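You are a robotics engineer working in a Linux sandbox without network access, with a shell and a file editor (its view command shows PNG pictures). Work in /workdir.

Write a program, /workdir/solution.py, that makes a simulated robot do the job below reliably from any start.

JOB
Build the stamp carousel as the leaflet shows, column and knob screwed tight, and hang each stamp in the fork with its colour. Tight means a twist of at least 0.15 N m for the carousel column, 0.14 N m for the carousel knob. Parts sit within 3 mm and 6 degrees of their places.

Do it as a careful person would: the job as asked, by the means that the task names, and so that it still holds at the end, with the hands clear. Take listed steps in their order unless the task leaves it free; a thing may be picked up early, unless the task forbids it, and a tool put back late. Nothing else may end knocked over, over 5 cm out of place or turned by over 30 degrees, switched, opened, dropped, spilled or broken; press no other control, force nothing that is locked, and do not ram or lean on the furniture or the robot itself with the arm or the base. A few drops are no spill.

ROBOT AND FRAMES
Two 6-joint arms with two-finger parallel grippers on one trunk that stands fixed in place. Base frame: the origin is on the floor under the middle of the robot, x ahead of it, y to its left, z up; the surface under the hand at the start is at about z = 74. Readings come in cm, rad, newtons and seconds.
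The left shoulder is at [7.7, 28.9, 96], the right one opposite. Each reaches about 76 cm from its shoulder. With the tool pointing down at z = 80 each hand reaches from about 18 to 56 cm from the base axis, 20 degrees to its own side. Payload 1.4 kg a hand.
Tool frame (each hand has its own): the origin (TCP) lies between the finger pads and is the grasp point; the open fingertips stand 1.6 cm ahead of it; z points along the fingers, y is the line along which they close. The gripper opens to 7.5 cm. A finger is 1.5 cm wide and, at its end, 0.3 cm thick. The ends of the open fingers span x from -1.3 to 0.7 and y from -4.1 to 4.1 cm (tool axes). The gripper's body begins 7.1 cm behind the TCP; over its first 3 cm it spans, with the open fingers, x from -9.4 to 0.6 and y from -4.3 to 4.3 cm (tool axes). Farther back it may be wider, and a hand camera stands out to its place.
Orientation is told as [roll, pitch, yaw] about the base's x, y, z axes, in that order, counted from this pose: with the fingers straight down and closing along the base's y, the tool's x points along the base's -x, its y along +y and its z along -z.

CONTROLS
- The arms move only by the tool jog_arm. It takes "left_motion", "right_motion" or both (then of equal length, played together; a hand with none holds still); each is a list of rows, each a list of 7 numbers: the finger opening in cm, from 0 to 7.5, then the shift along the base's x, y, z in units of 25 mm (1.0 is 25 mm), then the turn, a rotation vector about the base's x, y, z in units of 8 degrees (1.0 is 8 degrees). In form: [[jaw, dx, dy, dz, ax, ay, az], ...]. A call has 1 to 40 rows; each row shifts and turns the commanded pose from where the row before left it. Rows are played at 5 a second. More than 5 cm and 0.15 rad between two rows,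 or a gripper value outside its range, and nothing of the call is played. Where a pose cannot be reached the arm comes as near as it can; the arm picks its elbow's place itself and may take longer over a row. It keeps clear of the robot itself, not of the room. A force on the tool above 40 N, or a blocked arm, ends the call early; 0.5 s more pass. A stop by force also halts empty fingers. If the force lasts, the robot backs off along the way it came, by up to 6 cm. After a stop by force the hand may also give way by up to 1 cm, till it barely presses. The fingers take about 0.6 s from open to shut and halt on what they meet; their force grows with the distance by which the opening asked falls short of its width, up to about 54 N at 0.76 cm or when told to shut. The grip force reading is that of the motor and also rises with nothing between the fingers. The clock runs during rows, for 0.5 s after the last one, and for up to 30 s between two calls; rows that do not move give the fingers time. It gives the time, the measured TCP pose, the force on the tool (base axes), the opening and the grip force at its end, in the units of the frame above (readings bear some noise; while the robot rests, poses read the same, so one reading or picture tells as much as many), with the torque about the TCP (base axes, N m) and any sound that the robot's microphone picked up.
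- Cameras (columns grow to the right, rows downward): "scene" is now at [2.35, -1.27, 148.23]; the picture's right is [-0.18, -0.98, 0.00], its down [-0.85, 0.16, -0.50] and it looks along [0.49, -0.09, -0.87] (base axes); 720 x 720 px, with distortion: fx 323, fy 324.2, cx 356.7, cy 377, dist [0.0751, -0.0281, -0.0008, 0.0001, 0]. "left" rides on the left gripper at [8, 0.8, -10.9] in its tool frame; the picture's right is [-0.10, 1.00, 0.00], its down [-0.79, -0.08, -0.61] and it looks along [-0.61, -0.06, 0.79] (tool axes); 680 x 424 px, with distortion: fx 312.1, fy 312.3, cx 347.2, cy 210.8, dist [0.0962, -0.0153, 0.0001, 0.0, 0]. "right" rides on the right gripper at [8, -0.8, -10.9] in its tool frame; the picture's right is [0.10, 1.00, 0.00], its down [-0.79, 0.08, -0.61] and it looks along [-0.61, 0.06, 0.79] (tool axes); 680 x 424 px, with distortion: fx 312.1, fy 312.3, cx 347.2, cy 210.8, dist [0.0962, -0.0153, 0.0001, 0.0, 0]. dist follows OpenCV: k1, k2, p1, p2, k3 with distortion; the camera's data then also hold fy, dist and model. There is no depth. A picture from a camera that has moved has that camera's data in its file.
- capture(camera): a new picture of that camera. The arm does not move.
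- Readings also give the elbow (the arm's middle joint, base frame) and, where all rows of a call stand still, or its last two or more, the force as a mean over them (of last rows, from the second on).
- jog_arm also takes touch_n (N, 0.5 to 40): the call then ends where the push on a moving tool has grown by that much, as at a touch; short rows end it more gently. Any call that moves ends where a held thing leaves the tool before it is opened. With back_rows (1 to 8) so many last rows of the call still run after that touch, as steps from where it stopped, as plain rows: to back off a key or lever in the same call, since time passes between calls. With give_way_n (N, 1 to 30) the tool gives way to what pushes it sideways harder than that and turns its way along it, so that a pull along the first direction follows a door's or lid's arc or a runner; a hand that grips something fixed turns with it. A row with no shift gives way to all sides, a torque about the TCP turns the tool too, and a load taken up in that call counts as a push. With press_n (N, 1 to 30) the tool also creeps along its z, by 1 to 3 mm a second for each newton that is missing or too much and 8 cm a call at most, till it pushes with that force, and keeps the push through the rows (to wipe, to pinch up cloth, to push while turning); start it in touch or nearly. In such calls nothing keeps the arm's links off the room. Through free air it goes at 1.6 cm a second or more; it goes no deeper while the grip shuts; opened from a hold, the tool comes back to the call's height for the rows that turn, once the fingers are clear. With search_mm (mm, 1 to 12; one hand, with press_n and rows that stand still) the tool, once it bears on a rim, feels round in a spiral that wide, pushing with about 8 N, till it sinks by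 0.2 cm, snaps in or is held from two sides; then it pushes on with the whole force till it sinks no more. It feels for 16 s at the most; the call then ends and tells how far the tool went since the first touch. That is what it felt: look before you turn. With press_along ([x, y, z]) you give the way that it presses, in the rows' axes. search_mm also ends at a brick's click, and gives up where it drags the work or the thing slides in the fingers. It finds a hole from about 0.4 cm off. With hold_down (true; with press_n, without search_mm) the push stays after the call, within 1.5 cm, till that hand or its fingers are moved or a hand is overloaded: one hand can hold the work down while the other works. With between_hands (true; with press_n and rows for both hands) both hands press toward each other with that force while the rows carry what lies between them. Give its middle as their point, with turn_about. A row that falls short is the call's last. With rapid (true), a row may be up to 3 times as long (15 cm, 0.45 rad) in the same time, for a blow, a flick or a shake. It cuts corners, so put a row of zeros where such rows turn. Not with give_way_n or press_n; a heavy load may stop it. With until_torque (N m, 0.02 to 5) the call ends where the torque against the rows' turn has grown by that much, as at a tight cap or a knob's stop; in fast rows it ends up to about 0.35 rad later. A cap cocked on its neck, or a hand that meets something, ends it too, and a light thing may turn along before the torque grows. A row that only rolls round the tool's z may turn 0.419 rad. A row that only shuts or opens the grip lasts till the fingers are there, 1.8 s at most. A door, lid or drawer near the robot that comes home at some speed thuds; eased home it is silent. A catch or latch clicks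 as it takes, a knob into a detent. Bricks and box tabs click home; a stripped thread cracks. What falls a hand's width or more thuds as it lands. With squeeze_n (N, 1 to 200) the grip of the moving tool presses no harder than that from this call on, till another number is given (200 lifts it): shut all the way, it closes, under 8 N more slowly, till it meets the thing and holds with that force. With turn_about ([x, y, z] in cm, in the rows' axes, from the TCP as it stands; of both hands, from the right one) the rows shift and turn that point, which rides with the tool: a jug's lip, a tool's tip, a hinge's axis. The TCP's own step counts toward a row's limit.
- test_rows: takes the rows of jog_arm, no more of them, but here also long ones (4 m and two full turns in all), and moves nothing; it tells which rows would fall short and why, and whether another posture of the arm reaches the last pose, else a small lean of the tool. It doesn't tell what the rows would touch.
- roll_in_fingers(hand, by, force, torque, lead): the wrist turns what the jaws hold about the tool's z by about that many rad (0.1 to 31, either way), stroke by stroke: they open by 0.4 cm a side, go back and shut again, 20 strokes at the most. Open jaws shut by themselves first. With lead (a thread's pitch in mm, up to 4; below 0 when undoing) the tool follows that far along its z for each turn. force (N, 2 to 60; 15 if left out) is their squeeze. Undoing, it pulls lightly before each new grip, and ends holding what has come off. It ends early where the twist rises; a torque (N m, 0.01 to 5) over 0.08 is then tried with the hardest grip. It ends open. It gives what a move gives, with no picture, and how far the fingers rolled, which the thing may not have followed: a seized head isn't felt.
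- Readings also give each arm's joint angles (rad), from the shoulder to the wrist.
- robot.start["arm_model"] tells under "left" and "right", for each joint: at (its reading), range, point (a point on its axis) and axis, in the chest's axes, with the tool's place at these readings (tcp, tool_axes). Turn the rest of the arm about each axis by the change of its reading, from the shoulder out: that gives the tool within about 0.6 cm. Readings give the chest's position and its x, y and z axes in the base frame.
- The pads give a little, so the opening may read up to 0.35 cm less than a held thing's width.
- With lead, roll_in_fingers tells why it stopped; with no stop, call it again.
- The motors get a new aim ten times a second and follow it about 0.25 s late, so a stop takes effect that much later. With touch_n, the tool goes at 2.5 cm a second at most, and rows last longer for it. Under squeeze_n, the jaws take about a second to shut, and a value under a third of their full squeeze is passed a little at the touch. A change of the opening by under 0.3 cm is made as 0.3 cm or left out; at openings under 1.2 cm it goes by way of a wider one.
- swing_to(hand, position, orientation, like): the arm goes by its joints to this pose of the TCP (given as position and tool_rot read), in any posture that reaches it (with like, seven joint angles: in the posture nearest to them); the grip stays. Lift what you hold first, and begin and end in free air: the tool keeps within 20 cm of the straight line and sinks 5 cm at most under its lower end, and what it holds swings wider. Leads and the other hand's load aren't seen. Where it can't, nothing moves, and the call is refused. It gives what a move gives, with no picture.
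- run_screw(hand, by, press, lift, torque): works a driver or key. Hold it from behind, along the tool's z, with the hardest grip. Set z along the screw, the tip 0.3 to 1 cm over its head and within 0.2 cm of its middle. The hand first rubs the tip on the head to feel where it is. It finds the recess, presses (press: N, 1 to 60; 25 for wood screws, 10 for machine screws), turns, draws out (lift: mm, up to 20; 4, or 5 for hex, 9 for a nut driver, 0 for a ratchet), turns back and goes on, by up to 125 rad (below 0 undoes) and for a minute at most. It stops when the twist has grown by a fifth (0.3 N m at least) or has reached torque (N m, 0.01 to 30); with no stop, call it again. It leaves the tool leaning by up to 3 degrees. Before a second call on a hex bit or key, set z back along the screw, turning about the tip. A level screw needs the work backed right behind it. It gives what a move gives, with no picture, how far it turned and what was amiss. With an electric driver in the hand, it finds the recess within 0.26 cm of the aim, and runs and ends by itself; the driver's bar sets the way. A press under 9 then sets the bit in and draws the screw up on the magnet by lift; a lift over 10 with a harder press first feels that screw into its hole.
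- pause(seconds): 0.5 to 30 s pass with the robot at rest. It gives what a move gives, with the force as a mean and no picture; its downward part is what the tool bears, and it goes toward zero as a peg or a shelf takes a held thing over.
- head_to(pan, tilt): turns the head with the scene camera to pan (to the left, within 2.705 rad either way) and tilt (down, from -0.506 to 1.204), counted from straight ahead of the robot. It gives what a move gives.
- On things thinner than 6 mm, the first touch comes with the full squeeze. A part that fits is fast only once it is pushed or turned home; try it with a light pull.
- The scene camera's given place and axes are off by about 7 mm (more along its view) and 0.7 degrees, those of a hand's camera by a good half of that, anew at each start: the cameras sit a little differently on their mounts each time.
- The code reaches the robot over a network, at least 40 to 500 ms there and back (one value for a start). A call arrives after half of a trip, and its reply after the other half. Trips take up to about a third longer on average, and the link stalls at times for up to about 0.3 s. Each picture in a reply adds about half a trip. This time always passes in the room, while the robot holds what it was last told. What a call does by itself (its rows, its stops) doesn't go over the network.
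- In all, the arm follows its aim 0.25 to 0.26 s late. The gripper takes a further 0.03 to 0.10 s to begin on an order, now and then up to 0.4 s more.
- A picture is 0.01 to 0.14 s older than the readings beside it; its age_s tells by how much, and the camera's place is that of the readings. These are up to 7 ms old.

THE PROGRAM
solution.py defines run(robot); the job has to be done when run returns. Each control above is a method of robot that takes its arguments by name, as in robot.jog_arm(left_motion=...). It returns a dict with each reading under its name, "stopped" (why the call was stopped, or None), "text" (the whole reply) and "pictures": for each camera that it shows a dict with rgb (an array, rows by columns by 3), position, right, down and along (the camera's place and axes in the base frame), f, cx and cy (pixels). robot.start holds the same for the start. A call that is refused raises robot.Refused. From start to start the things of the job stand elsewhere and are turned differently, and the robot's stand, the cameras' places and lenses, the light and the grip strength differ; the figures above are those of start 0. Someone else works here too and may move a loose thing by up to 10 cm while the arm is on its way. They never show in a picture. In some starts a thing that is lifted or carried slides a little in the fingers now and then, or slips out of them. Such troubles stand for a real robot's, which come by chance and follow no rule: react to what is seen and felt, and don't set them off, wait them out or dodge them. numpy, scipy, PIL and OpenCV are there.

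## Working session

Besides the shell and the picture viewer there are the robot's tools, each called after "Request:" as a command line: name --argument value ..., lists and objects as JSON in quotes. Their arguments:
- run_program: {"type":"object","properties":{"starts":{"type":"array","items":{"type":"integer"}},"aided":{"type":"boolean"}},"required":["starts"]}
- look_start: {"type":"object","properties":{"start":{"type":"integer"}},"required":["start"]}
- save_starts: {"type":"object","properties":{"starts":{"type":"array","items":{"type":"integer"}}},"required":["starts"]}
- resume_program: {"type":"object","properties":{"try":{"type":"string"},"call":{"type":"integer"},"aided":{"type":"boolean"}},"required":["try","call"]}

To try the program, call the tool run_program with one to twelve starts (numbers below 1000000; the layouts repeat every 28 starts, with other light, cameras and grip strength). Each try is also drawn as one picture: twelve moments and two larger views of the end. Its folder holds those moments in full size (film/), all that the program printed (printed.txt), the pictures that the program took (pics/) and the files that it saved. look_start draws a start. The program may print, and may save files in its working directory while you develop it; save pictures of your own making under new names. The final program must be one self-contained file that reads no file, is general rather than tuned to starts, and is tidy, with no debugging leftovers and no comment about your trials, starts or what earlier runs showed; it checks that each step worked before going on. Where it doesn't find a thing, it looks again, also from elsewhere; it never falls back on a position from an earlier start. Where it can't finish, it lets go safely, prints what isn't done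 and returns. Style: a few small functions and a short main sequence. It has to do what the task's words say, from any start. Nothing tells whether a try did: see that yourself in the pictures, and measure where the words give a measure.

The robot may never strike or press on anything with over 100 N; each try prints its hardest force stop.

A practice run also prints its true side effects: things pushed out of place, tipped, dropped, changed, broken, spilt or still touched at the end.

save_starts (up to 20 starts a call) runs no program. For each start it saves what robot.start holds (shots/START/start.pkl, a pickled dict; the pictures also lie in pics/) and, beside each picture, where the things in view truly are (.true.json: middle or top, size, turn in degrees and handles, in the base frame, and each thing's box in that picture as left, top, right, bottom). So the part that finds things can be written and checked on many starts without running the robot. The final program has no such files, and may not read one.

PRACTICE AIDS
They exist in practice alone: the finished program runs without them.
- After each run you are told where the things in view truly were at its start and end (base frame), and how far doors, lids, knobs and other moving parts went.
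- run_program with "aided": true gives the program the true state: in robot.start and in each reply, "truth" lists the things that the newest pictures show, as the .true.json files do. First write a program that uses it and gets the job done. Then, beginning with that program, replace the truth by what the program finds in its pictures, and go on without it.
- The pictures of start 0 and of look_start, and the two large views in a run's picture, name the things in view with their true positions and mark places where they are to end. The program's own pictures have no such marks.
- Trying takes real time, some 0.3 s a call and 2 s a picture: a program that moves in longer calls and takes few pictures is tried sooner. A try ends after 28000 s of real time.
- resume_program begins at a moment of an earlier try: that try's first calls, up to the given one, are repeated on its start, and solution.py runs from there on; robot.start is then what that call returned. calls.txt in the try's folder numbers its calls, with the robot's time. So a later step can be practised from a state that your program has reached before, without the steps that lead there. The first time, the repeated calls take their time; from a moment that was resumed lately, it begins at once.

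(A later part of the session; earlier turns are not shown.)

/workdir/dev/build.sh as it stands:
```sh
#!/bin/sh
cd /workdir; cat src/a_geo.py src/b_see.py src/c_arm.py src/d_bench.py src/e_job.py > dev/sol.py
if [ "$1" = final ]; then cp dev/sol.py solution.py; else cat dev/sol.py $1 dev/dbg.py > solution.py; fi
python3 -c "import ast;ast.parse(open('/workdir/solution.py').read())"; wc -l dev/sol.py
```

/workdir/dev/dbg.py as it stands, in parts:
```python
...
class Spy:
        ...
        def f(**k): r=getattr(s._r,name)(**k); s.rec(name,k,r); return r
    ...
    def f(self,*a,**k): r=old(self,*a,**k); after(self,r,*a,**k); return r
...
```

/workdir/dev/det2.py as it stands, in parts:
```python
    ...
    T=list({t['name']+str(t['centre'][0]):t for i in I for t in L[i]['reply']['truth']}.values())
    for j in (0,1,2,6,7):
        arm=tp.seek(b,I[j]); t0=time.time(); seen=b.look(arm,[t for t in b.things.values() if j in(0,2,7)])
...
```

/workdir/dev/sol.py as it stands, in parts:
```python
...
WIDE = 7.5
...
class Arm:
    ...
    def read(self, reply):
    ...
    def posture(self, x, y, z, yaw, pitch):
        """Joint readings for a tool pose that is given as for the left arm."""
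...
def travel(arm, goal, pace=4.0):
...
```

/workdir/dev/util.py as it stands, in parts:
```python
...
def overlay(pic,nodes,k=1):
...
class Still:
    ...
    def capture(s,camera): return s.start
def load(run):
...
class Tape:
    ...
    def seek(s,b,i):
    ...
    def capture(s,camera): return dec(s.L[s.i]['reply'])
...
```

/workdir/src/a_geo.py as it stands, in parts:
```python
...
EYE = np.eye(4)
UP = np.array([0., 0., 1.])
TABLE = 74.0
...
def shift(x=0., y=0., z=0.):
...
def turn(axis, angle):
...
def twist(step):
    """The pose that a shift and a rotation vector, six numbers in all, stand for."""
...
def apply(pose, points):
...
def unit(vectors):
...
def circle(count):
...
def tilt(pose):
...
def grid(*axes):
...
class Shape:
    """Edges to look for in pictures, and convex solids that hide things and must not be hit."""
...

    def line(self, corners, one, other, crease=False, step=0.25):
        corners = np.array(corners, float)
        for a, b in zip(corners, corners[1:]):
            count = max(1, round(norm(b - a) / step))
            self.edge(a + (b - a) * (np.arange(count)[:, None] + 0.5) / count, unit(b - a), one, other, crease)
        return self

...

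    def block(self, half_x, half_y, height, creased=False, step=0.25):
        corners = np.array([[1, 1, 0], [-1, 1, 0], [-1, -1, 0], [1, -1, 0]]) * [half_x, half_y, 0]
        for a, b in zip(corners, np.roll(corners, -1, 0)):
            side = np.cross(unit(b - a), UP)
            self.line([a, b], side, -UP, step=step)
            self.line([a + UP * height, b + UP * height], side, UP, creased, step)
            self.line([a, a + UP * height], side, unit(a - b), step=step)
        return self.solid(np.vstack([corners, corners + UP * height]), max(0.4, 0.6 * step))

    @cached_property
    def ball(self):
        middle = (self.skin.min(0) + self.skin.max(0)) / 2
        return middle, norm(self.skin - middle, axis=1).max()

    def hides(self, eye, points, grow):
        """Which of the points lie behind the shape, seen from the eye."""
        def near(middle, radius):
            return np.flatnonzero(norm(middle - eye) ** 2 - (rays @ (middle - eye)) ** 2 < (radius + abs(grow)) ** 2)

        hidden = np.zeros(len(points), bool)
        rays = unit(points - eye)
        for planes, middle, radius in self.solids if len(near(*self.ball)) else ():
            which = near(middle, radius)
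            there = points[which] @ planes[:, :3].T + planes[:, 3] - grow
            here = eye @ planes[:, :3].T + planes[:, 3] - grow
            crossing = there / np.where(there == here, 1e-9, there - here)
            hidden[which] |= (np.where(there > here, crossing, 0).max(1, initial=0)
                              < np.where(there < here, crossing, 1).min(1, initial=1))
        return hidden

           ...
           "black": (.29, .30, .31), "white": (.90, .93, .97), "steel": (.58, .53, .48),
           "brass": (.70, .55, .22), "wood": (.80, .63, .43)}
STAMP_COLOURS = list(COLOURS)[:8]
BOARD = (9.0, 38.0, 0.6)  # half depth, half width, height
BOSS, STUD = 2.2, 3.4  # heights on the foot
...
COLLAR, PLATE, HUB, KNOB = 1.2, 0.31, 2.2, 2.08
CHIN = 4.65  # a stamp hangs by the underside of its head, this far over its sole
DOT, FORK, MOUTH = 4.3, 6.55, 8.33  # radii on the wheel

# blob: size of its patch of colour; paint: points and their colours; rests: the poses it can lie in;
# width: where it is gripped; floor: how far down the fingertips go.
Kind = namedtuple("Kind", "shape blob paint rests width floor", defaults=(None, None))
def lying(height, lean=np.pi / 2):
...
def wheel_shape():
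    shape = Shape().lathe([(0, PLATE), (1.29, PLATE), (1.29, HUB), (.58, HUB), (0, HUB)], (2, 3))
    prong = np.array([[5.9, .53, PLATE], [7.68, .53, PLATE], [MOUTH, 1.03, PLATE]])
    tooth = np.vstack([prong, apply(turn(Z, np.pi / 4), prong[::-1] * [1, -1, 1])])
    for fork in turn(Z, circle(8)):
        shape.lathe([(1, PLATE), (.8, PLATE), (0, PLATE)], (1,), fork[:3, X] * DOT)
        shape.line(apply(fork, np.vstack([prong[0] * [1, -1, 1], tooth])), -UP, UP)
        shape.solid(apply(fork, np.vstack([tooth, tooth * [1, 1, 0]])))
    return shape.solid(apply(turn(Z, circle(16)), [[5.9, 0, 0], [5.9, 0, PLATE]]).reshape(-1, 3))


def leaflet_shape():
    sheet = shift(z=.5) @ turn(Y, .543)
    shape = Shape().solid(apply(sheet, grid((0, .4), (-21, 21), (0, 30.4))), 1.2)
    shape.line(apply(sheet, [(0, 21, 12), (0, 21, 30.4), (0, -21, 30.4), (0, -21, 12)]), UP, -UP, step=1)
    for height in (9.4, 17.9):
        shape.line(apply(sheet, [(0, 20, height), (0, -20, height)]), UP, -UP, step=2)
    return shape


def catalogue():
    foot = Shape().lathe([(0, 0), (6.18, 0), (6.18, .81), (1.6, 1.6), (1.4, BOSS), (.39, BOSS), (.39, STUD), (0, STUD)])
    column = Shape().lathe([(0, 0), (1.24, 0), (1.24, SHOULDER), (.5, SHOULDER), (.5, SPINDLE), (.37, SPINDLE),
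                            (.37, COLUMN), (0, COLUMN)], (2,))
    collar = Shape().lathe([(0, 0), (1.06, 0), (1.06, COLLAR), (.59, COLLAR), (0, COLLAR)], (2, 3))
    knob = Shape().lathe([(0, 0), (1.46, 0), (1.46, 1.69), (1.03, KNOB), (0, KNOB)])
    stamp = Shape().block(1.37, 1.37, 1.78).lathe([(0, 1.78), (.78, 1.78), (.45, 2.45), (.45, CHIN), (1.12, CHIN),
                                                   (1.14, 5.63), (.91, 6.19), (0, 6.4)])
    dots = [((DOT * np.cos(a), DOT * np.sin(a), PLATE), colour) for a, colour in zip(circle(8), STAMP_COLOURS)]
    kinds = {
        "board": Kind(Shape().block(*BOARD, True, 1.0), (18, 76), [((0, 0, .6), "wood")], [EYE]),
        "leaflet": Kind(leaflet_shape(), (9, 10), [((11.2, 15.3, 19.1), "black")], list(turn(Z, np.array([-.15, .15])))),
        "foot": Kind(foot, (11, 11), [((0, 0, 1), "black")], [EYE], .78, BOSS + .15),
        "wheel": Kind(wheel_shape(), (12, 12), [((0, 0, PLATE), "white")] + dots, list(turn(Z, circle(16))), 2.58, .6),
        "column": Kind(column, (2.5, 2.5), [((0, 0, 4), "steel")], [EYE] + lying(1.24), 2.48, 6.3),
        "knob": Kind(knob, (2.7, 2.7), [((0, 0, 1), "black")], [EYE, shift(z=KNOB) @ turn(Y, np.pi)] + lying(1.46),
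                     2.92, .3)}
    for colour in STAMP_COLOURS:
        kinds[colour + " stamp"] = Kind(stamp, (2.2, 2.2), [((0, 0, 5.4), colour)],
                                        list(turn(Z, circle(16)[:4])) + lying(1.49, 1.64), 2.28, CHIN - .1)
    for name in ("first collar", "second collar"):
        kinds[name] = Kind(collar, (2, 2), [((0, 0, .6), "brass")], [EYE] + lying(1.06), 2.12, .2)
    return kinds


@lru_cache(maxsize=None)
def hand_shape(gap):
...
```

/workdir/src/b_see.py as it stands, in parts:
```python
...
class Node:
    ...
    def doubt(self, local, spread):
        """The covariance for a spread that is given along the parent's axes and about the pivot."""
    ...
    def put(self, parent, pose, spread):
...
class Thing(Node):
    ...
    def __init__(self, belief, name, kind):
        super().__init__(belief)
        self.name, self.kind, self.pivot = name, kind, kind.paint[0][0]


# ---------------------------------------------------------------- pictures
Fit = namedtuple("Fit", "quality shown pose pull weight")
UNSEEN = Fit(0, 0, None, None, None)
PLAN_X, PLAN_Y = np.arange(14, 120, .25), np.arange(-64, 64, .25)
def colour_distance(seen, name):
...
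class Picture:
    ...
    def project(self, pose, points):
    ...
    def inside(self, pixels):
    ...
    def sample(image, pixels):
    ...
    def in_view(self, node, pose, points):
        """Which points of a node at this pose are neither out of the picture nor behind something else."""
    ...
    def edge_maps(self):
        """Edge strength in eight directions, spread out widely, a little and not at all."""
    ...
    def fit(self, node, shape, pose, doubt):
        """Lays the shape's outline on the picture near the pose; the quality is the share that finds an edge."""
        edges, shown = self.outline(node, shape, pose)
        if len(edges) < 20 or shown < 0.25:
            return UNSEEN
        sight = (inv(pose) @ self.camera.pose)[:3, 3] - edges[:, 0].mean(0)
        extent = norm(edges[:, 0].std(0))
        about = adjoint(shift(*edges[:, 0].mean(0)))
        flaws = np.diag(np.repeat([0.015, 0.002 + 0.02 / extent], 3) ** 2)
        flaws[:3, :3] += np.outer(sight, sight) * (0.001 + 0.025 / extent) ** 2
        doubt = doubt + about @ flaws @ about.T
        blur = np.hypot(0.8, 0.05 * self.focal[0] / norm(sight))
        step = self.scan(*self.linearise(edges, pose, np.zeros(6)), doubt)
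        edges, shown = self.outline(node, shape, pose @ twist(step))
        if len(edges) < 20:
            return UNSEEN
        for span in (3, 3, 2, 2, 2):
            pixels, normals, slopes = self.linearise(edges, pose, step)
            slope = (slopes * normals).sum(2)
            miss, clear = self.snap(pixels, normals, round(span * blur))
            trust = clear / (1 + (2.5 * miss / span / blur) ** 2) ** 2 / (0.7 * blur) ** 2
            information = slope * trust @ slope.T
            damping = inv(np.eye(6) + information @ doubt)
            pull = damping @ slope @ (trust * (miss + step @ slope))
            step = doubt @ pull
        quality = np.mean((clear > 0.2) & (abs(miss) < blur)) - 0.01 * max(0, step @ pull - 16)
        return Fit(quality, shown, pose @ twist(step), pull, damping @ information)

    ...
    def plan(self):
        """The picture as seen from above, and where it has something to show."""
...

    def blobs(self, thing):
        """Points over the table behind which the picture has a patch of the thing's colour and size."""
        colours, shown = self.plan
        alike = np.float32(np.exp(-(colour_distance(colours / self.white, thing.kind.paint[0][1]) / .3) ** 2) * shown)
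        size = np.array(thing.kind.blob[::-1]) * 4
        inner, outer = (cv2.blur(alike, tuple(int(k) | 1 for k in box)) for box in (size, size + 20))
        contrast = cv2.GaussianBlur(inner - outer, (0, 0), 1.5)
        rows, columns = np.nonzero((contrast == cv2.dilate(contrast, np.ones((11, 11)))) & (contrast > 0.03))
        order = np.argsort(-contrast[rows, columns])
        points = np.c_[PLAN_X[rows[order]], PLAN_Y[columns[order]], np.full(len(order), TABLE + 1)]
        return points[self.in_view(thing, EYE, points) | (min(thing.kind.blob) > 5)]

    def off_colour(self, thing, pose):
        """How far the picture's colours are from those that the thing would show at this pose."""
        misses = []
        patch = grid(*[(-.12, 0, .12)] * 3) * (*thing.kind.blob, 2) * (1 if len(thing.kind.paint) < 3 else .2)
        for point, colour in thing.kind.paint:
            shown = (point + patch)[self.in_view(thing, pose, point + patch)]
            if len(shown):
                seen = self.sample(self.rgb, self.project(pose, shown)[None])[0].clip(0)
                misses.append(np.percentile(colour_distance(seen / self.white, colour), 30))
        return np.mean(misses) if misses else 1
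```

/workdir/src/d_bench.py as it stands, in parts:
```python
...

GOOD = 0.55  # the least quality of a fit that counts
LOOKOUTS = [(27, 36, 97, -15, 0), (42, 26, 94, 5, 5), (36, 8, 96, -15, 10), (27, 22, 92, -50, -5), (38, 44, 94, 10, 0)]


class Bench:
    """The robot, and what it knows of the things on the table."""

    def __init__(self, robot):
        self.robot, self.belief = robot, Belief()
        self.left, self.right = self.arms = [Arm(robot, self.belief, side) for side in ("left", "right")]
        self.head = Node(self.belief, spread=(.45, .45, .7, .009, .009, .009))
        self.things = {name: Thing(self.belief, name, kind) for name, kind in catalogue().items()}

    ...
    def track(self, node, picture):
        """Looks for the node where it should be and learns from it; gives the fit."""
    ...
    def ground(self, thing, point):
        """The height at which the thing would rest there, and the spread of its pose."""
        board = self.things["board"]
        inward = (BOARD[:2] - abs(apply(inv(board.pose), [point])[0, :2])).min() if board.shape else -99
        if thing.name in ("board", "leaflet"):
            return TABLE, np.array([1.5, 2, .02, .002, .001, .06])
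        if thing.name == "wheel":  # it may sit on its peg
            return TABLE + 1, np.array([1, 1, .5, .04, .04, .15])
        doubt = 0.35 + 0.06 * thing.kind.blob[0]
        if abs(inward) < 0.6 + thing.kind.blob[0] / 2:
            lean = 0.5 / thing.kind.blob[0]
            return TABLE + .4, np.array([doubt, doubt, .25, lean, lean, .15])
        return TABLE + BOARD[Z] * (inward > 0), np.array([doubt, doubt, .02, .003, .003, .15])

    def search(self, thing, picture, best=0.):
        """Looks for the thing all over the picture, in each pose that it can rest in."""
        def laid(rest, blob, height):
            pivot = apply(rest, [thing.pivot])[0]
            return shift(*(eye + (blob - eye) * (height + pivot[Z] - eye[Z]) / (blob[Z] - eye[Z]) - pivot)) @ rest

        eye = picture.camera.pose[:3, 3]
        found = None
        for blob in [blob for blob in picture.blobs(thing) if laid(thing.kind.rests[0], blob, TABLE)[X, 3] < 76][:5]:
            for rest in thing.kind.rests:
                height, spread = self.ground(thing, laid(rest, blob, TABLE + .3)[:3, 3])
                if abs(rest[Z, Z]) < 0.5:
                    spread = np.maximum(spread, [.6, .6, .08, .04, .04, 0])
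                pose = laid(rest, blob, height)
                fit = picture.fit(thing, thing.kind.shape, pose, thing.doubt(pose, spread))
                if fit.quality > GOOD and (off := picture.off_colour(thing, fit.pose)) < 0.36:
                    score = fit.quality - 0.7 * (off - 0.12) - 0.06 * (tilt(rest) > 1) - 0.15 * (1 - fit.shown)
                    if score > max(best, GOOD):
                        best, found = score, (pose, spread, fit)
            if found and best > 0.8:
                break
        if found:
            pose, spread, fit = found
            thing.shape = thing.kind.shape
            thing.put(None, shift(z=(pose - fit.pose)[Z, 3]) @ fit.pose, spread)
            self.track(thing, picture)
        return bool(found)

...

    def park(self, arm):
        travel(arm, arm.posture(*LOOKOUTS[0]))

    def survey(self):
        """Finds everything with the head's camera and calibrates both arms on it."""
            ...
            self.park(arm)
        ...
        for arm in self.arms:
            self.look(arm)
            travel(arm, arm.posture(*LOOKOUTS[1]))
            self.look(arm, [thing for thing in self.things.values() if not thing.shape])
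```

View /workdir/view/a.png

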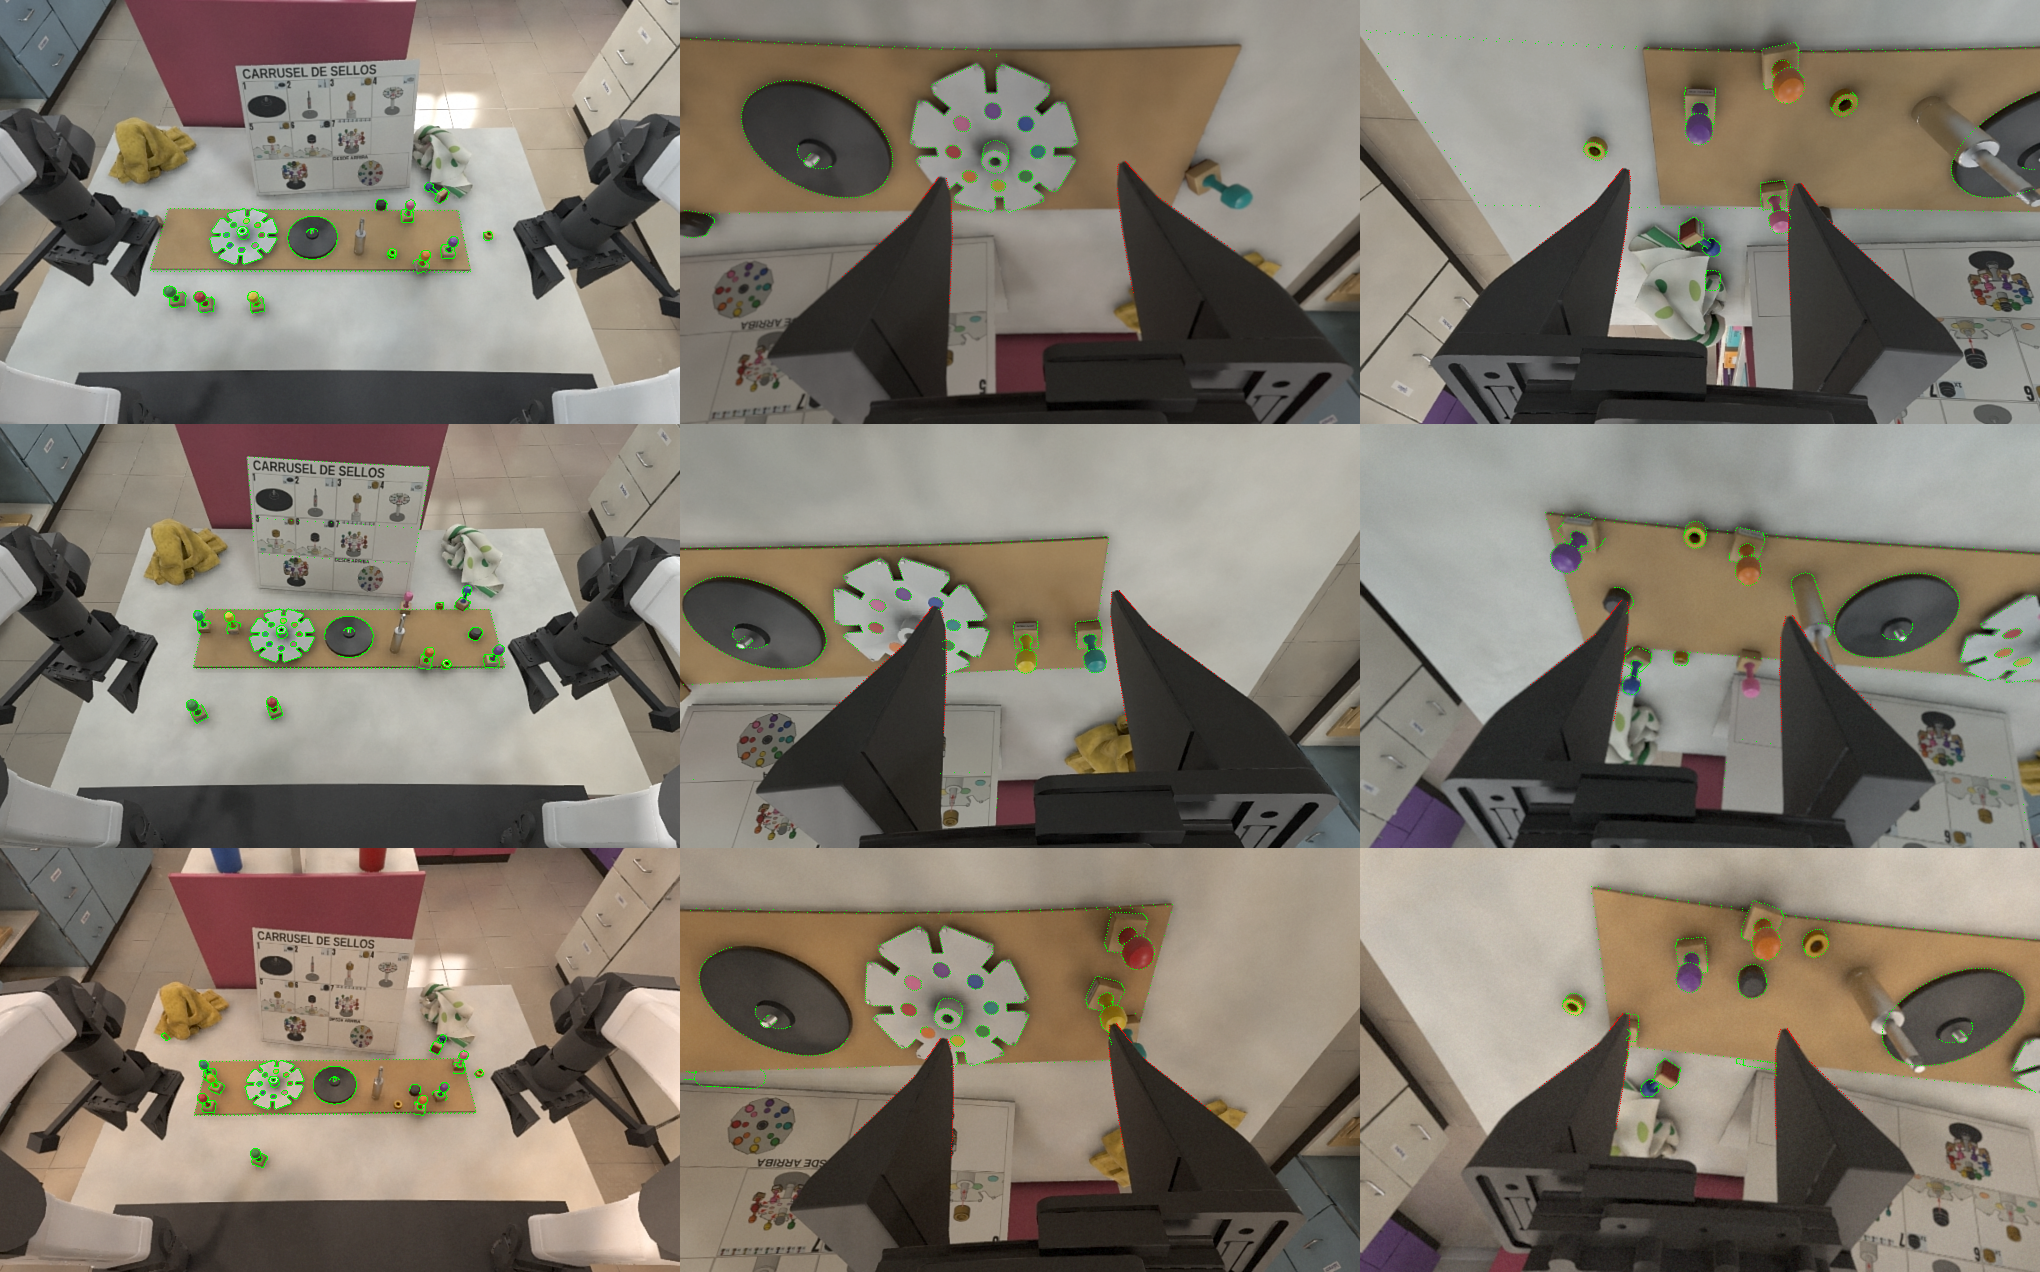

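```bash
cd /workdir/src && python3 - <<'E'
import re
s=open('a_geo.py').read()
a=s.index('    dots = ['); b=s.index('@lru_cache')
s=s[:a]+'''    dots = [((DOT * np.cos(a), DOT * np.sin(a), PLATE), .3, colour) for a, colour in zip(circle(8), STAMP_COLOURS)]
    kinds = {
        "board": Kind(Shape().block(*BOARD, 1.0), (18, 76), [((0, 0, .6), 8, "wood")], [EYE]),
        "leaflet": Kind(leaflet_shape(), (9, 10), [((11.2, 15.3, 19.1), 1, "black")], turn(Z, [-.12, .12])),
        "foot": Kind(foot, (11, 11), [((0, 0, 1), 3, "black")], [EYE], .78, BOSS + .15),
        "wheel": Kind(wheel_shape(), (12, 12), [((0, 0, PLATE), 2.4, "white")] + dots, turn(Z, circle(16)), 2.58, .6)}
    for colour in STAMP_COLOURS:
        kinds[colour + " stamp"] = Kind(stamp, (2.2, 2.2), [((0, 0, 5.4), .4, colour)],
                                        list(turn(Z, circle(16)[:4])) + lying(1.49, 1.64), 2.28, CHIN - .1)
    kinds["knob"] = Kind(knob, (2.7, 2.7), [((0, 0, 1), .7, "black")],
                         [EYE, shift(z=KNOB) @ turn(Y, np.pi)] + lying(1.46), 2.92, .3)
    kinds["column"] = Kind(column, (2.5, 2.5), [((0, 0, 6.5), .7, "steel")], [EYE] + lying(1.24), 2.48, 6.3)
    for name in ("first collar", "second collar"):
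        kinds[name] = Kind(collar, (2, 2), [((0, 0, .8), .65, "brass"), ((0, 0, COLLAR), .1, "shadow")],
                           [EYE] + lying(1.06), 2.12, .2)
    return kinds


'''+s[b:]
s=s.replace('"wood": (.80, .63, .43)}','"shadow": (.25, .20, .12), "wood": (.80, .63, .43), "table": (.9, .9, .9)}')
s=s.replace('def block(self, half_x, half_y, height, creased=False, step=0.25)','def block(self, half_x, half_y, height, step=0.25)').replace('side, UP, creased, step)','side, UP, step)').replace('side, -UP, step=step)','side, -UP, step)').replace('unit(a - b), step=step)','unit(a - b), step)')
s=s.replace('def line(self, corners, one, other, crease=False, step=0.25)','def line(self, corners, one=UP, other=-UP, step=0.25)').replace('unit(b - a), one, other, crease)','unit(b - a), one, other)')
s=s.replace(', UP, -UP, step=',', step=').replace('tooth])), -UP, UP)','tooth])))')
s=s.replace('paint: points and their colours','paint: spots with their radii and colours')
open('a_geo.py','w').write(s)
s=open('b_see.py').read()
a=s.index('    def blobs(')
s=s[:a]+'''    def blobs(self, thing):
        """Points over the table behind which the picture has a lone patch of the thing's colour and size."""
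        def likeness(name):
            return np.exp(-(colour_distance(self.plan[0] / self.white, name) / .25) ** 2)

        colour = thing.kind.paint[0][2]
        alike = likeness(colour)
        alike = np.float32(alike / (alike + 0.1 + likeness("table") + likeness("wood")) * self.plan[1])
        size = np.array(thing.kind.blob[::-1]) * 4
        inner, outer = (cv2.blur(alike, tuple(int(k) | 1 for k in box)) for box in (size, 1.5 * size + 24))
        contrast = cv2.GaussianBlur(inner - outer, (0, 0), 1.5)
        rows, columns = np.nonzero((contrast == cv2.dilate(contrast, np.ones((13, 13)))) & (contrast > 0.03))
        points = np.c_[PLAN_X[rows], PLAN_Y[columns], np.full(len(rows), TABLE + 1)]
        if min(thing.kind.blob) > 5:
            return points[np.argsort(-contrast[rows, columns])]
        merit = (contrast - 2 * outer)[rows, columns]
        return points[[i for i in np.argsort(-merit) if merit[i] > -0.3 * (colour == "steel")
                       and self.in_view(thing, EYE, points[i:i + 1])[0]]]

    def credit(self, thing, fit):
        """How well the fit bears the thing out: its quality, less something for wrong colours and odd poses."""
        if fit is UNSEEN:
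            return 0.
        misses = []
        for point, radius, colour in thing.kind.paint:
            spots = point + radius * grid((-1, 0, 1), (-1, 0, 1), [0])
            spots = spots[self.in_view(thing, fit.pose, spots)]
            if len(spots):
                seen = self.sample(self.rgb, self.project(fit.pose, spots)[None])[0].clip(0)
                misses.append(np.percentile(colour_distance(seen / self.white, colour), 35))
        return (fit.quality - max(0, np.mean(misses or 1) - 0.2) - 0.3 * max(0, 0.85 - fit.shown)
                - 0.06 * (tilt(fit.pose) > 0.6))


'''
s=s.replace('np.repeat([0.015, 0.002 + 0.02 / extent], 3)','np.repeat([0.005 + 0.003 * extent + 0.0005 * norm(sight), 0.002 + 0.02 / extent], 3)')
s=s.replace('''        self.name, self.kind, self.pivot = name, kind, kind.paint[0][0]
''','''        self.name, self.kind, self.pivot = name, kind, kind.paint[0][0]
        self.credit = 0.  # how well the last clear view bore it out
''')
open('b_see.py','w').write(s)
s=open('d_bench.py').read()
a=s.index('    def search('); b=s.index('    def park(')
s=s[:a]+'''    def guesses(self, thing, picture):
        """Poses, with their spreads, in which the thing would rest behind a patch of its colour; upright ones first."""
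        def laid(rest, blob, height):
            pivot = apply(rest, [thing.pivot])[0]
            return shift(*(eye + (blob - eye) * (height + pivot[Z] - eye[Z]) / (blob[Z] - eye[Z]) - pivot)) @ rest

        eye = picture.camera.pose[:3, 3]
        blobs = [blob for blob in picture.blobs(thing) if laid(EYE, blob, TABLE)[X, 3] < 76][:6]
        for upright in (True, False):
            for blob in blobs:
                batch = []
                for rest in (rest for rest in thing.kind.rests if (tilt(rest) < 1) == upright):
                    height, spread = self.ground(thing, laid(rest, blob, TABLE + .3)[:3, 3])
                    batch.append((laid(rest, blob, height), np.maximum(spread, 0 if upright else [0, 0, .08, .04, .04, 0])))
                yield batch

    def search(self, thing, picture):
        """Looks for the thing all over the picture; tells whether it fits somewhere better than where it was."""
        best, found = max(thing.credit + 0.04, GOOD), None
        for batch in self.guesses(thing, picture):
            for pose, spread in batch:
                fit = picture.fit(thing, thing.kind.shape, pose, thing.doubt(pose, spread))
                if fit.quality > best and picture.credit(thing, fit) > best:
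                    best, found = picture.credit(thing, fit), (shift(z=(pose - fit.pose)[Z, 3]) @ fit.pose, spread)
            if found and best > 0.78:
                break
        if found:
            thing.shape, thing.credit = thing.kind.shape, best
            thing.put(None, *found)
            self.track(thing, picture)
        return bool(found)

    def look(self, arm, wanted=()):
        """Takes a picture and learns from all it shows; gives the things that it confirms."""
        picture = self.capture(arm)
        if arm and arm.gap > WIDE - 0.1:
            self.track(arm.tool, picture)
        eye = picture.camera.pose[:3, 3]
        seen, missed = set(), set()
        for thing in sorted((thing for thing in self.things.values() if thing.shape),
                            key=lambda thing: norm(thing.pose[:3, 3] - eye) / thing.shape.ball[1]):
            fit = self.track(thing, picture)
            if fit.quality > GOOD:
                seen.add(thing)
            if fit.shown > 0.6:
                thing.credit = picture.credit(thing, fit)
                if fit.quality < 0.45:
                    missed.add(thing)
        for thing in self.things.values():
            if (thing in missed or thing in wanted and thing.credit < 0.75) and not thing.parent:
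                if self.search(thing, picture):
                    seen.add(thing)
        return seen

'''+s[b:]
s=s.replace('doubt = 0.35 + 0.06 * thing.kind.blob[0]','doubt = 0.25 + 0.13 * thing.kind.shape.ball[1]').replace('LOOKOUTS = [(27, 36, 97, -15, 0), (42, 26, 94, 5, 5)','LOOKOUTS = [(27, 36, 97, -15, 0), (42, 26, 94, 5, 5)')
open('d_bench.py','w').write(s)
E
cd ..; dev/build.sh; cat > dev/det3.py <<'E'
from util import *
s,j,name=sys.argv[1],int(sys.argv[2]),sys.argv[3]
L=load(f'009_start{s}'); tp=Tape(L); b=Bench(tp); I=[i for i,e in enumerate(L) if e['name']=='capture']
T=list({t['name']+str(t['centre'][0]):t for i in I for t in L[i]['reply']['truth']}.values())
th=b.things[name]; W=[t for t in b.things.values() if t is not th]
for k in sorted({0,j}): arm=tp.seek(b,I[k]); b.look(arm,W if k==0 else [])
pic=b.capture(arm); print([t['centre'] for t in T if name.split()[0] in t['name'] or 'collar' in name and 'collar' in t['name']],pic.blobs(th)[:8,:2].tolist())
for batch in b.guesses(th,pic):
    F=[pic.fit(th,th.kind.shape,p,th.doubt(p,sp)) for p,sp in batch]
    if F: f=max(F,key=lambda f:pic.credit(th,f)); print(len(F),batch[0][0][:3,3],f.pose is not None and f.pose[:3,3],'%.2f %.2f %.2f'%(f.quality,f.shown,pic.credit(th,f)))
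E
python3 dev/det3.py 1 0 column;python3 dev/det3.py 1 0 leaflet; python3 dev/det2.py
```

```text
884 dev/sol.py
[[47.0, -5.5, 81.4]] [[80.75, 63.75], [79.5, 42.25], [67.5, 56.0], [31.0, 16.75], [31.25, 28.0], [49.75, -38.25], [92.5, -46.25], [107.75, -32.75]]
1 [74.88 58.94 74.  ] [72.82 61.11 74.01] 0.52 0.16 -0.49
1 [73.73 39.06 74.  ] [74.5  39.94 74.1 ] 0.24 1.00 0.12
1 [62.63 51.78 74.  ] [59.1  52.62 74.01] 0.12 0.45 -0.10
1 [28.87 15.48 74.  ] [29.97 16.19 74.17] 0.33 1.00 0.26
1 [29.1  25.88 74.  ] [30.53 26.3  73.88] 0.34 1.00 0.34
1 [ 46.21 -35.39  74.  ] [ 47.19 -34.44  73.81] 0.19 1.00 0.09
16 [73.99 63.54 75.24] [73.75 62.23 75.6 ] 0.62 0.77 0.40
16 [72.75 42.11 75.24] [86.36 44.04 75.24] 0.40 1.00 0.34
16 [60.79 55.82 75.24] [71.41 62.12 75.35] 0.44 0.82 0.37
16 [24.41 16.69 75.24] [30.69 23.78 75.63] 0.25 0.94 0.19
16 [24.66 27.91 75.24] [31.65 24.03 75.3 ] 0.27 0.81 0.18
16 [ 43.1  -38.13  75.24] [ 47.93 -33.32  79.81] 0.25 1.00 0.12
[[75.8, 1.5, 87.3]] [[51.25, 6.0], [14.0, 36.5], [100.75, 22.0], [14.0, -36.75], [14.0, 4.0], [14.0, -11.5], [14.0, 17.75], [52.25, -50.5]]
2 [26.25 -9.35 74.  ] [23.98 -7.3  73.87] 0.31 1.00 0.10
2 [-1.76 13.59 74.  ] [-2.68 12.08 74.  ] 0.40 0.79 0.38
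2 [63.47  2.69 74.  ] [65.7   0.8  73.84] 0.70 1.00 0.68
2 [ -1.76 -41.49  74.  ] [ -3.11 -42.68  73.99] 0.18 0.38 -0.76
2 [ -1.76 -10.85  74.  ] [ -2.78 -12.35  73.99] 0.39 0.82 0.38
2 [ -1.76 -22.51  74.  ] [ -2.84 -23.99  74.  ] 0.35 0.65 0.29
1 0 5.8s 14 teal:MISS column:MISS orange:39.3/0/0 yellow:39.5/1/11 knob:0.0/-11/0 second:0.6/87/0
1 7 2.6s 8 teal:MISS column:MISS orange:39.3/0/0 yellow:39.3/0/1
2 0 4.7s 14 pink:MISS column:MISS blue:0.4/-12/-1 first:0.4/77/0 second:9.6/88/0
2 7 3.5s 9 pink:MISS column:MISS blue:0.6/-12/15 second:1.2/45/0
3 0 3.7s 14 column:MISS first:MISS yellow:0.1/0/16 second:33.6/73/0
3 7 3.9s 8 column:MISS
4 0 3.6s 15 column:MISS orange:0.2/0/-41
4 7 7.0s 6 column:MISS red:1.1/0/-1 orange:4.8/3/3 teal:1.2/1/-2 blue:5.1/3/-10 purple:4.8/4/1 pink:5.8/3/-1 knob:6.2/-3/0 first:5.1/7/0 second:9.5/112/0
5 0 4.6s 15 column:MISS orange:0.3/2/-10 first:0.8/94/0 second:15.7/118/0
5 7 2.5s 8 column:MISS
10 0 4.5s 15 second:MISS column:35.2/124/0
10 7 3.2s 10 column:35.1/124/0
16 0 4.5s 16 column:52.6/91/0 second:38.7/97/0
16 7 5.9s 10 column:52.6/91/0
20 0 3.8s 14 blue:MISS column:MISS first:1.1/86/0
20 7 2.2s 10 column:MISS first:0.9/113/0
```

```bash
cd /workdir; cat > dev/det4.py <<'E'
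from util import *
ims=[]
old=Bench.track
def tr(b,n,p):
    f=old(b,n,p)
    if f.shown and V: print(getattr(n,'name','hand')[:6],'%.2f/%.1f'%(f.quality,f.shown),end=' ')
    return f
Bench.track=tr
for s in (4,1):
    L=load(f'009_start{s}'); tp=Tape(L); b=Bench(tp); I=[i for i,e in enumerate(L) if e['name']=='capture']
    for j in (0,6,7):
        V=j>0
        arm=tp.seek(b,I[j]); seen=b.look(arm,[t for t in b.things.values() if j in(0,2,7)]); print()
        pic=b.capture(arm)
        if j: ims.append(overlay(pic,list(b.things.values())+[arm.tool]))
        else:
            print(pic.white); c=pic.plan[0]/pic.white; f=lambda n: np.exp(-(colour_distance(c,n)/.25)**2); a=f('steel'); a=a/(a+.1+f('table')+f('wood'))
            ims.append(cv2.resize((np.vstack([c[100:230,100:412,::-1]*.8,np.dstack([a]*3)[100:230,100:412]]).clip(0,1)*255).astype(np.uint8),(680,424)))
cv2.imwrite('/workdir/view/a.png',np.vstack([np.hstack(ims[i:i+3]) for i in range(0,len(ims),3)]))
E
python3 dev/det4.py
```

```text
[0.61 0.64 0.62]
hand 0.99/1.0 board 0.66/0.6 wheel 0.19/0.5 purple 0.19/1.0 orange 0.14/0.8 blue s 0.06/0.8 pink s 0.23/0.9 yellow 0.31/1.0 teal s 0.21/0.4 knob 0.10/0.6 first  0.38/1.0 second 0.04/0.9 orange 0.69/0.8 blue s 0.70/0.8 purple 0.73/1.0 pink s 0.89/0.8 first  0.78/0.8 
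hand 0.99/1.0 board 0.52/0.5 foot 0.07/1.0 purple 0.57/1.0 orange 0.69/1.0 blue s 0.87/0.8 pink s 0.75/0.8 first  0.98/0.8 second 0.00/0.9 orange 0.78/1.0 purple 0.82/0.9 first  0.98/0.8 

[0.68 0.69 0.67]
hand 0.99/1.0 board 0.99/0.4 purple 0.81/0.8 yellow 0.75/1.0 pink s 0.79/0.9 blue s 0.92/1.0 knob 1.00/0.7 first  0.47/0.9 
hand 0.99/1.0 board 0.99/0.5 foot 0.72/0.5 yellow 0.75/1.0 purple 0.58/1.0 pink s 0.76/0.9 blue s 0.87/1.0 second 0.92/1.0 yellow 0.89/0.9 purple 0.90/0.9 first  0.97/1.0 
```

View /workdir/view/a.png

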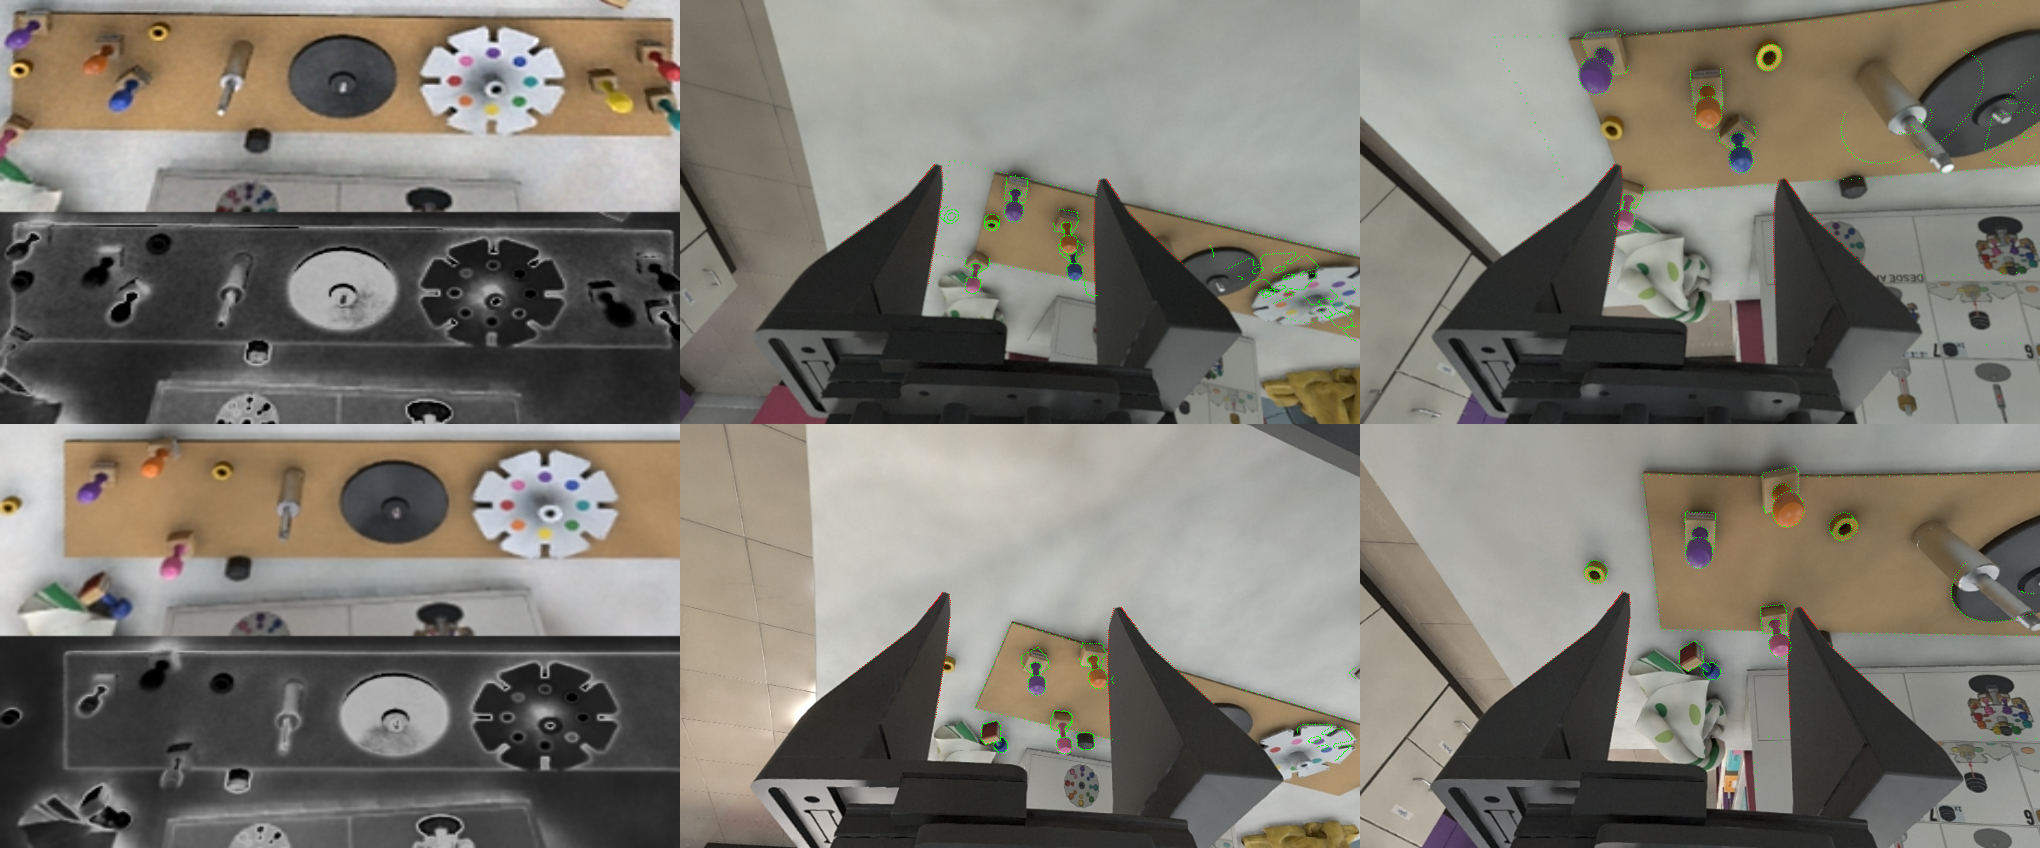

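```bash
cd /workdir/src && python3 - <<'E'
s=open('a_geo.py').read()
s=s.replace('count = max(1, round(norm(b - a) / step))','count = int(np.clip(round(norm(b - a) / step), 1, 40))')
s=s.replace('Shape().block(*BOARD, 1.0)','Shape().block(*BOARD, .5)').replace('max(0.4, 0.6 * step))','1.6 * step)')
s=s.replace('[((0, 0, 6.5), .7, "steel")]','[((0, 0, 7.2), .8, "steel")]').replace('Kind(column, (2.5, 2.5)','Kind(column, (3, 3)')
open('a_geo.py','w').write(s)
s=open('b_see.py').read()
a=s.index('    def blobs(')
s=s[:a]+'''    def likeness(self, colour):
        """Where the view from above has this colour; steel mirrors what is round it, and shows by its edges."""
        if colour == "steel":
            return self.sample(self.edge_maps[1].max(0), self.plan) * self.inside(self.plan)
        colours = self.sample(self.rgb, self.plan).clip(0) / self.white
        own, table, wood = (np.exp(-(colour_distance(colours, name) / .25) ** 2) for name in (colour, "table", "wood"))
        return np.float32(own / (own + table + wood + 0.2) * self.inside(self.plan))

    def blobs(self, thing):
        """Points over the table behind which the picture has a lone patch of the thing's colour and size."""
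        alike = self.likeness(thing.kind.paint[0][2])
        size = np.array(thing.kind.blob[::-1]) * 4
        inner, outer = (cv2.blur(alike, tuple(int(k) | 1 for k in box)) for box in (size, 1.5 * size + 24))
        contrast = cv2.GaussianBlur(inner - outer, (0, 0), 1.5)
        small = min(thing.kind.blob) < 5
        merit = contrast - small * outer
        rows, columns = np.nonzero((contrast == cv2.dilate(contrast, np.ones((13, 13)))) & (merit > 0.02))
        points = np.c_[PLAN_X[rows], PLAN_Y[columns], np.full(len(rows), TABLE + 1)][np.argsort(-merit[rows, columns])]
        return points[self.in_view(thing, EYE, points)] if small else points

    def off_colour(self, thing, pose):
        """How much the colours speak against the thing being at this pose."""
        misses = []
        for point, radius, colour in thing.kind.paint:
            spots = point + radius * grid((-1, 0, 1), (-1, 0, 1), [0])
            spots = spots[self.in_view(thing, pose, spots)]
            if len(spots) and colour != "steel":
                seen = self.sample(self.rgb, self.project(pose, spots)[None])[0].clip(0) / self.white
                own = colour_distance(seen, colour)
                rivals = STAMP_COLOURS if colour in STAMP_COLOURS else [colour]
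                nearest = np.min([colour_distance(seen, rival) for rival in rivals], axis=0)
                misses.append(np.percentile((own - 0.25).clip(0) + 2 * (own - nearest), 35))
        return np.mean(misses or 0)


'''
a=s.index('    @cached_property\n    def plan('); b=s.index('    def likeness')
s=s[:a]+'''    @cached_property
    def plan(self):
        """The pixels of a grid just over the table, for a view from above."""
        return self.project(EYE, grid(PLAN_X, PLAN_Y, [TABLE + 1])).reshape(len(PLAN_X), -1, 2)

    @cached_property
    def white(self):
        """The table's colour, which is the commonest among those with much blue in them."""
        pixels = self.project(EYE, grid(np.arange(21, 70), np.arange(-45, 45), [TABLE]))
        colours = self.sample(self.rgb, np.vstack([pixels[self.inside(pixels)], self.centre])[None])[0]
        return np.median(colours[colours[:, 2] >= np.percentile(colours[:, 2], 70)], axis=0).clip(0.05)

'''+s[b:]
s=s.replace('''        return Fit(quality, shown,''','''        if isinstance(node, Thing) and quality > GOOD:
            quality -= self.off_colour(node, pose @ twist(step))
        return Fit(quality, shown,''')
s=s.replace('UNSEEN = Fit','GOOD = 0.55  # the least quality of a fit that counts\nUNSEEN = Fit')
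open('b_see.py','w').write(s)
s=open('d_bench.py').read()
s=s.replace('GOOD = 0.55  # the least quality of a fit that counts\n','')
s=s.replace('''class Bench:''','''def credit(thing, fit):
    """How well the fit bears the thing out: a half-hidden outline counts less, and so does a part on its side."""
    fallen = fit.pose is not None and tilt(fit.pose) > 0.6
    return fit.quality - 0.4 * max(0, 0.85 - fit.shown) - fallen * (0.04 if "stamp" in thing.name else 0.14)


class Bench:''').replace('picture.credit(','credit(').replace('if fit.quality > best and credit','if credit')
s=s.replace('key=lambda thing: norm(thing.pose[:3, 3] - eye) / thing.shape.ball[1])','key=lambda thing: (not thing.kind.width, norm(thing.pose[:3, 3] - eye) / thing.kind.blob[0]))')
s=s.replace('if abs(inward) < 0.6 + thing.kind.blob[0] / 2:','if abs(inward) < 1.2 + thing.kind.blob[0] / 2:').replace('0.25 + 0.13 * thing.kind.shape.ball[1]','max(0.45, 0.2 * thing.kind.shape.ball[1] - 0.1)')
s=s.replace('''                if fit.quality < 0.45:''','''                if fit.quality < 0.45 and thing.kind.width:''').replace('(42, 26, 94, 5, 5)','(40, 25, 97, 3, 13)')
s=s.replace('''            self.look(arm)
            travel(arm, arm.posture(*LOOKOUTS[1]))
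            self.look(arm, [thing for thing in self.things.values() if not thing.shape])''','''            travel(arm, arm.posture(*LOOKOUTS[1]))
            self.look(arm, [thing for thing in self.things.values() if thing.kind.width or not thing.shape])''')
open('d_bench.py','w').write(s)
E
cd ..; dev/build.sh; sed -i 's/for j in (0,1,2,6,7)/for j in (0,2,7)/; s/if j in(0,2,7)\])/if j==0 or t.kind.width or not t.shape])/' dev/det2.py; python3 dev/det2.py
```

```text
892 dev/sol.py
1 0 4.9s 13 wheel:MISS teal:MISS column:MISS orange:0.3/1/33 purple:0.0/0/-37 knob:0.1/-13/0
1 7 0.8s 8 teal:MISS column:MISS
2 0 3.6s 14 pink:MISS column:MISS first:0.3/75/0
2 7 2.0s 9 purple:0.3/0/27 column:33.3/91/0 first:0.1/79/0
3 0 3.6s 14 leaflet:MISS column:MISS pink:0.8/3/-43 first:41.9/109/0 second:0.3/96/0
3 7 2.5s 8 leaflet:MISS column:MISS pink:0.7/3/-43
4 0 3.0s 14 wheel:MISS column:MISS red:0.8/0/-11 teal:1.0/0/-5 knob:0.2/-14/0
4 7 1.6s 8 column:MISS
5 0 4.4s 15 column:MISS orange:0.3/4/-12 first:1.6/28/0 second:15.7/118/0
5 7 1.6s 7 column:MISS first:1.6/28/0
10 0 4.3s 15 column:MISS
10 7 1.1s 10 column:MISS
16 0 4.4s 14 column:MISS second:MISS
16 7 5.0s 10 column:MISS
20 0 4.3s 13 leaflet:MISS blue:MISS column:MISS first:43.7/8/0 second:1.2/86/0
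20 7 3.5s 9 leaflet:MISS column:MISS second:1.0/116/0
```

```bash
cd /workdir; sed -i 's/pic.credit/credit/g' dev/det3.py; python3 dev/det3.py 1 0 column | head -7; python3 dev/det3.py 4 7 column | head -7; python3 dev/det3.py 1 0 wheel; python3 dev/det3.py 3 0 leaflet;
```

```text
[[47.0, -5.5, 81.4]] [[114.0, 59.0]]
[[47.0, -10.5, 81.4]] [[44.75, -1.75], [42.5, -20.5], [102.75, -24.75]]
1 [41.9  -7.07 74.4 ] [45.07 -8.44 74.43] 0.11 0.90 0.11
1 [ 40.16 -21.6   74.4 ] [ 43.55 -20.4   74.35] 0.34 0.95 0.34
16 [37.45 -1.94 75.24] [39.71  5.75 74.15] 0.34 0.41 0.02
16 [ 35.21 -20.54  75.24] [ 42.31 -27.48  76.16] 0.21 1.00 0.07
[[51.0, 23.0, 76.5]] [[63.25, 49.75], [110.75, 26.75], [44.25, -38.5], [84.25, 36.5], [24.5, 28.5], [65.5, -18.75], [65.5, 1.25], [53.25, -38.25]]
16 [62.99 49.54 75.  ] [64.87 49.93 75.69] 0.19 0.88 0.19
16 [ 44.07 -38.34  75.  ] [ 43.85 -36.53  75.14] 0.09 0.96 0.09
16 [24.41 28.38 75.  ] [26.48 30.74 75.52] 0.08 0.98 0.08
16 [ 65.23 -18.67  75.  ] [ 65.96 -19.99  76.03] 0.26 0.75 0.22
16 [65.23  1.24 75.  ] [64.34  1.17 75.23] 0.22 0.66 0.14
16 [ 53.04 -38.09  75.  ] [ 50.41 -36.95  74.2 ] 0.13 0.98 0.13
[[74.3, 1.9, 87.3]] [[51.5, 1.25], [14.0, 36.25], [14.0, -36.25], [14.0, -12.75], [14.0, -9.5], [14.0, -0.25], [103.0, 22.5], [14.0, 19.75]]
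2 [ 26.46 -12.91  74.  ] [ 24.6  -11.56  73.8 ] 0.41 0.96 0.41
2 [-1.81 13.47 74.  ] [-2.47 13.13 74.  ] 0.40 0.78 0.37
2 [ -1.81 -41.17  74.  ] [ -2.16 -42.24  73.99] 0.25 0.41 0.08
2 [ -1.81 -23.46  74.  ] [ -2.26 -25.11  74.  ] 0.35 0.66 0.28
2 [ -1.81 -21.01  74.  ] [ -2.28 -22.67  73.99] 0.35 0.68 0.29
2 [ -1.81 -14.04  74.  ] [ -2.32 -15.67  74.  ] 0.38 0.78 0.35
```

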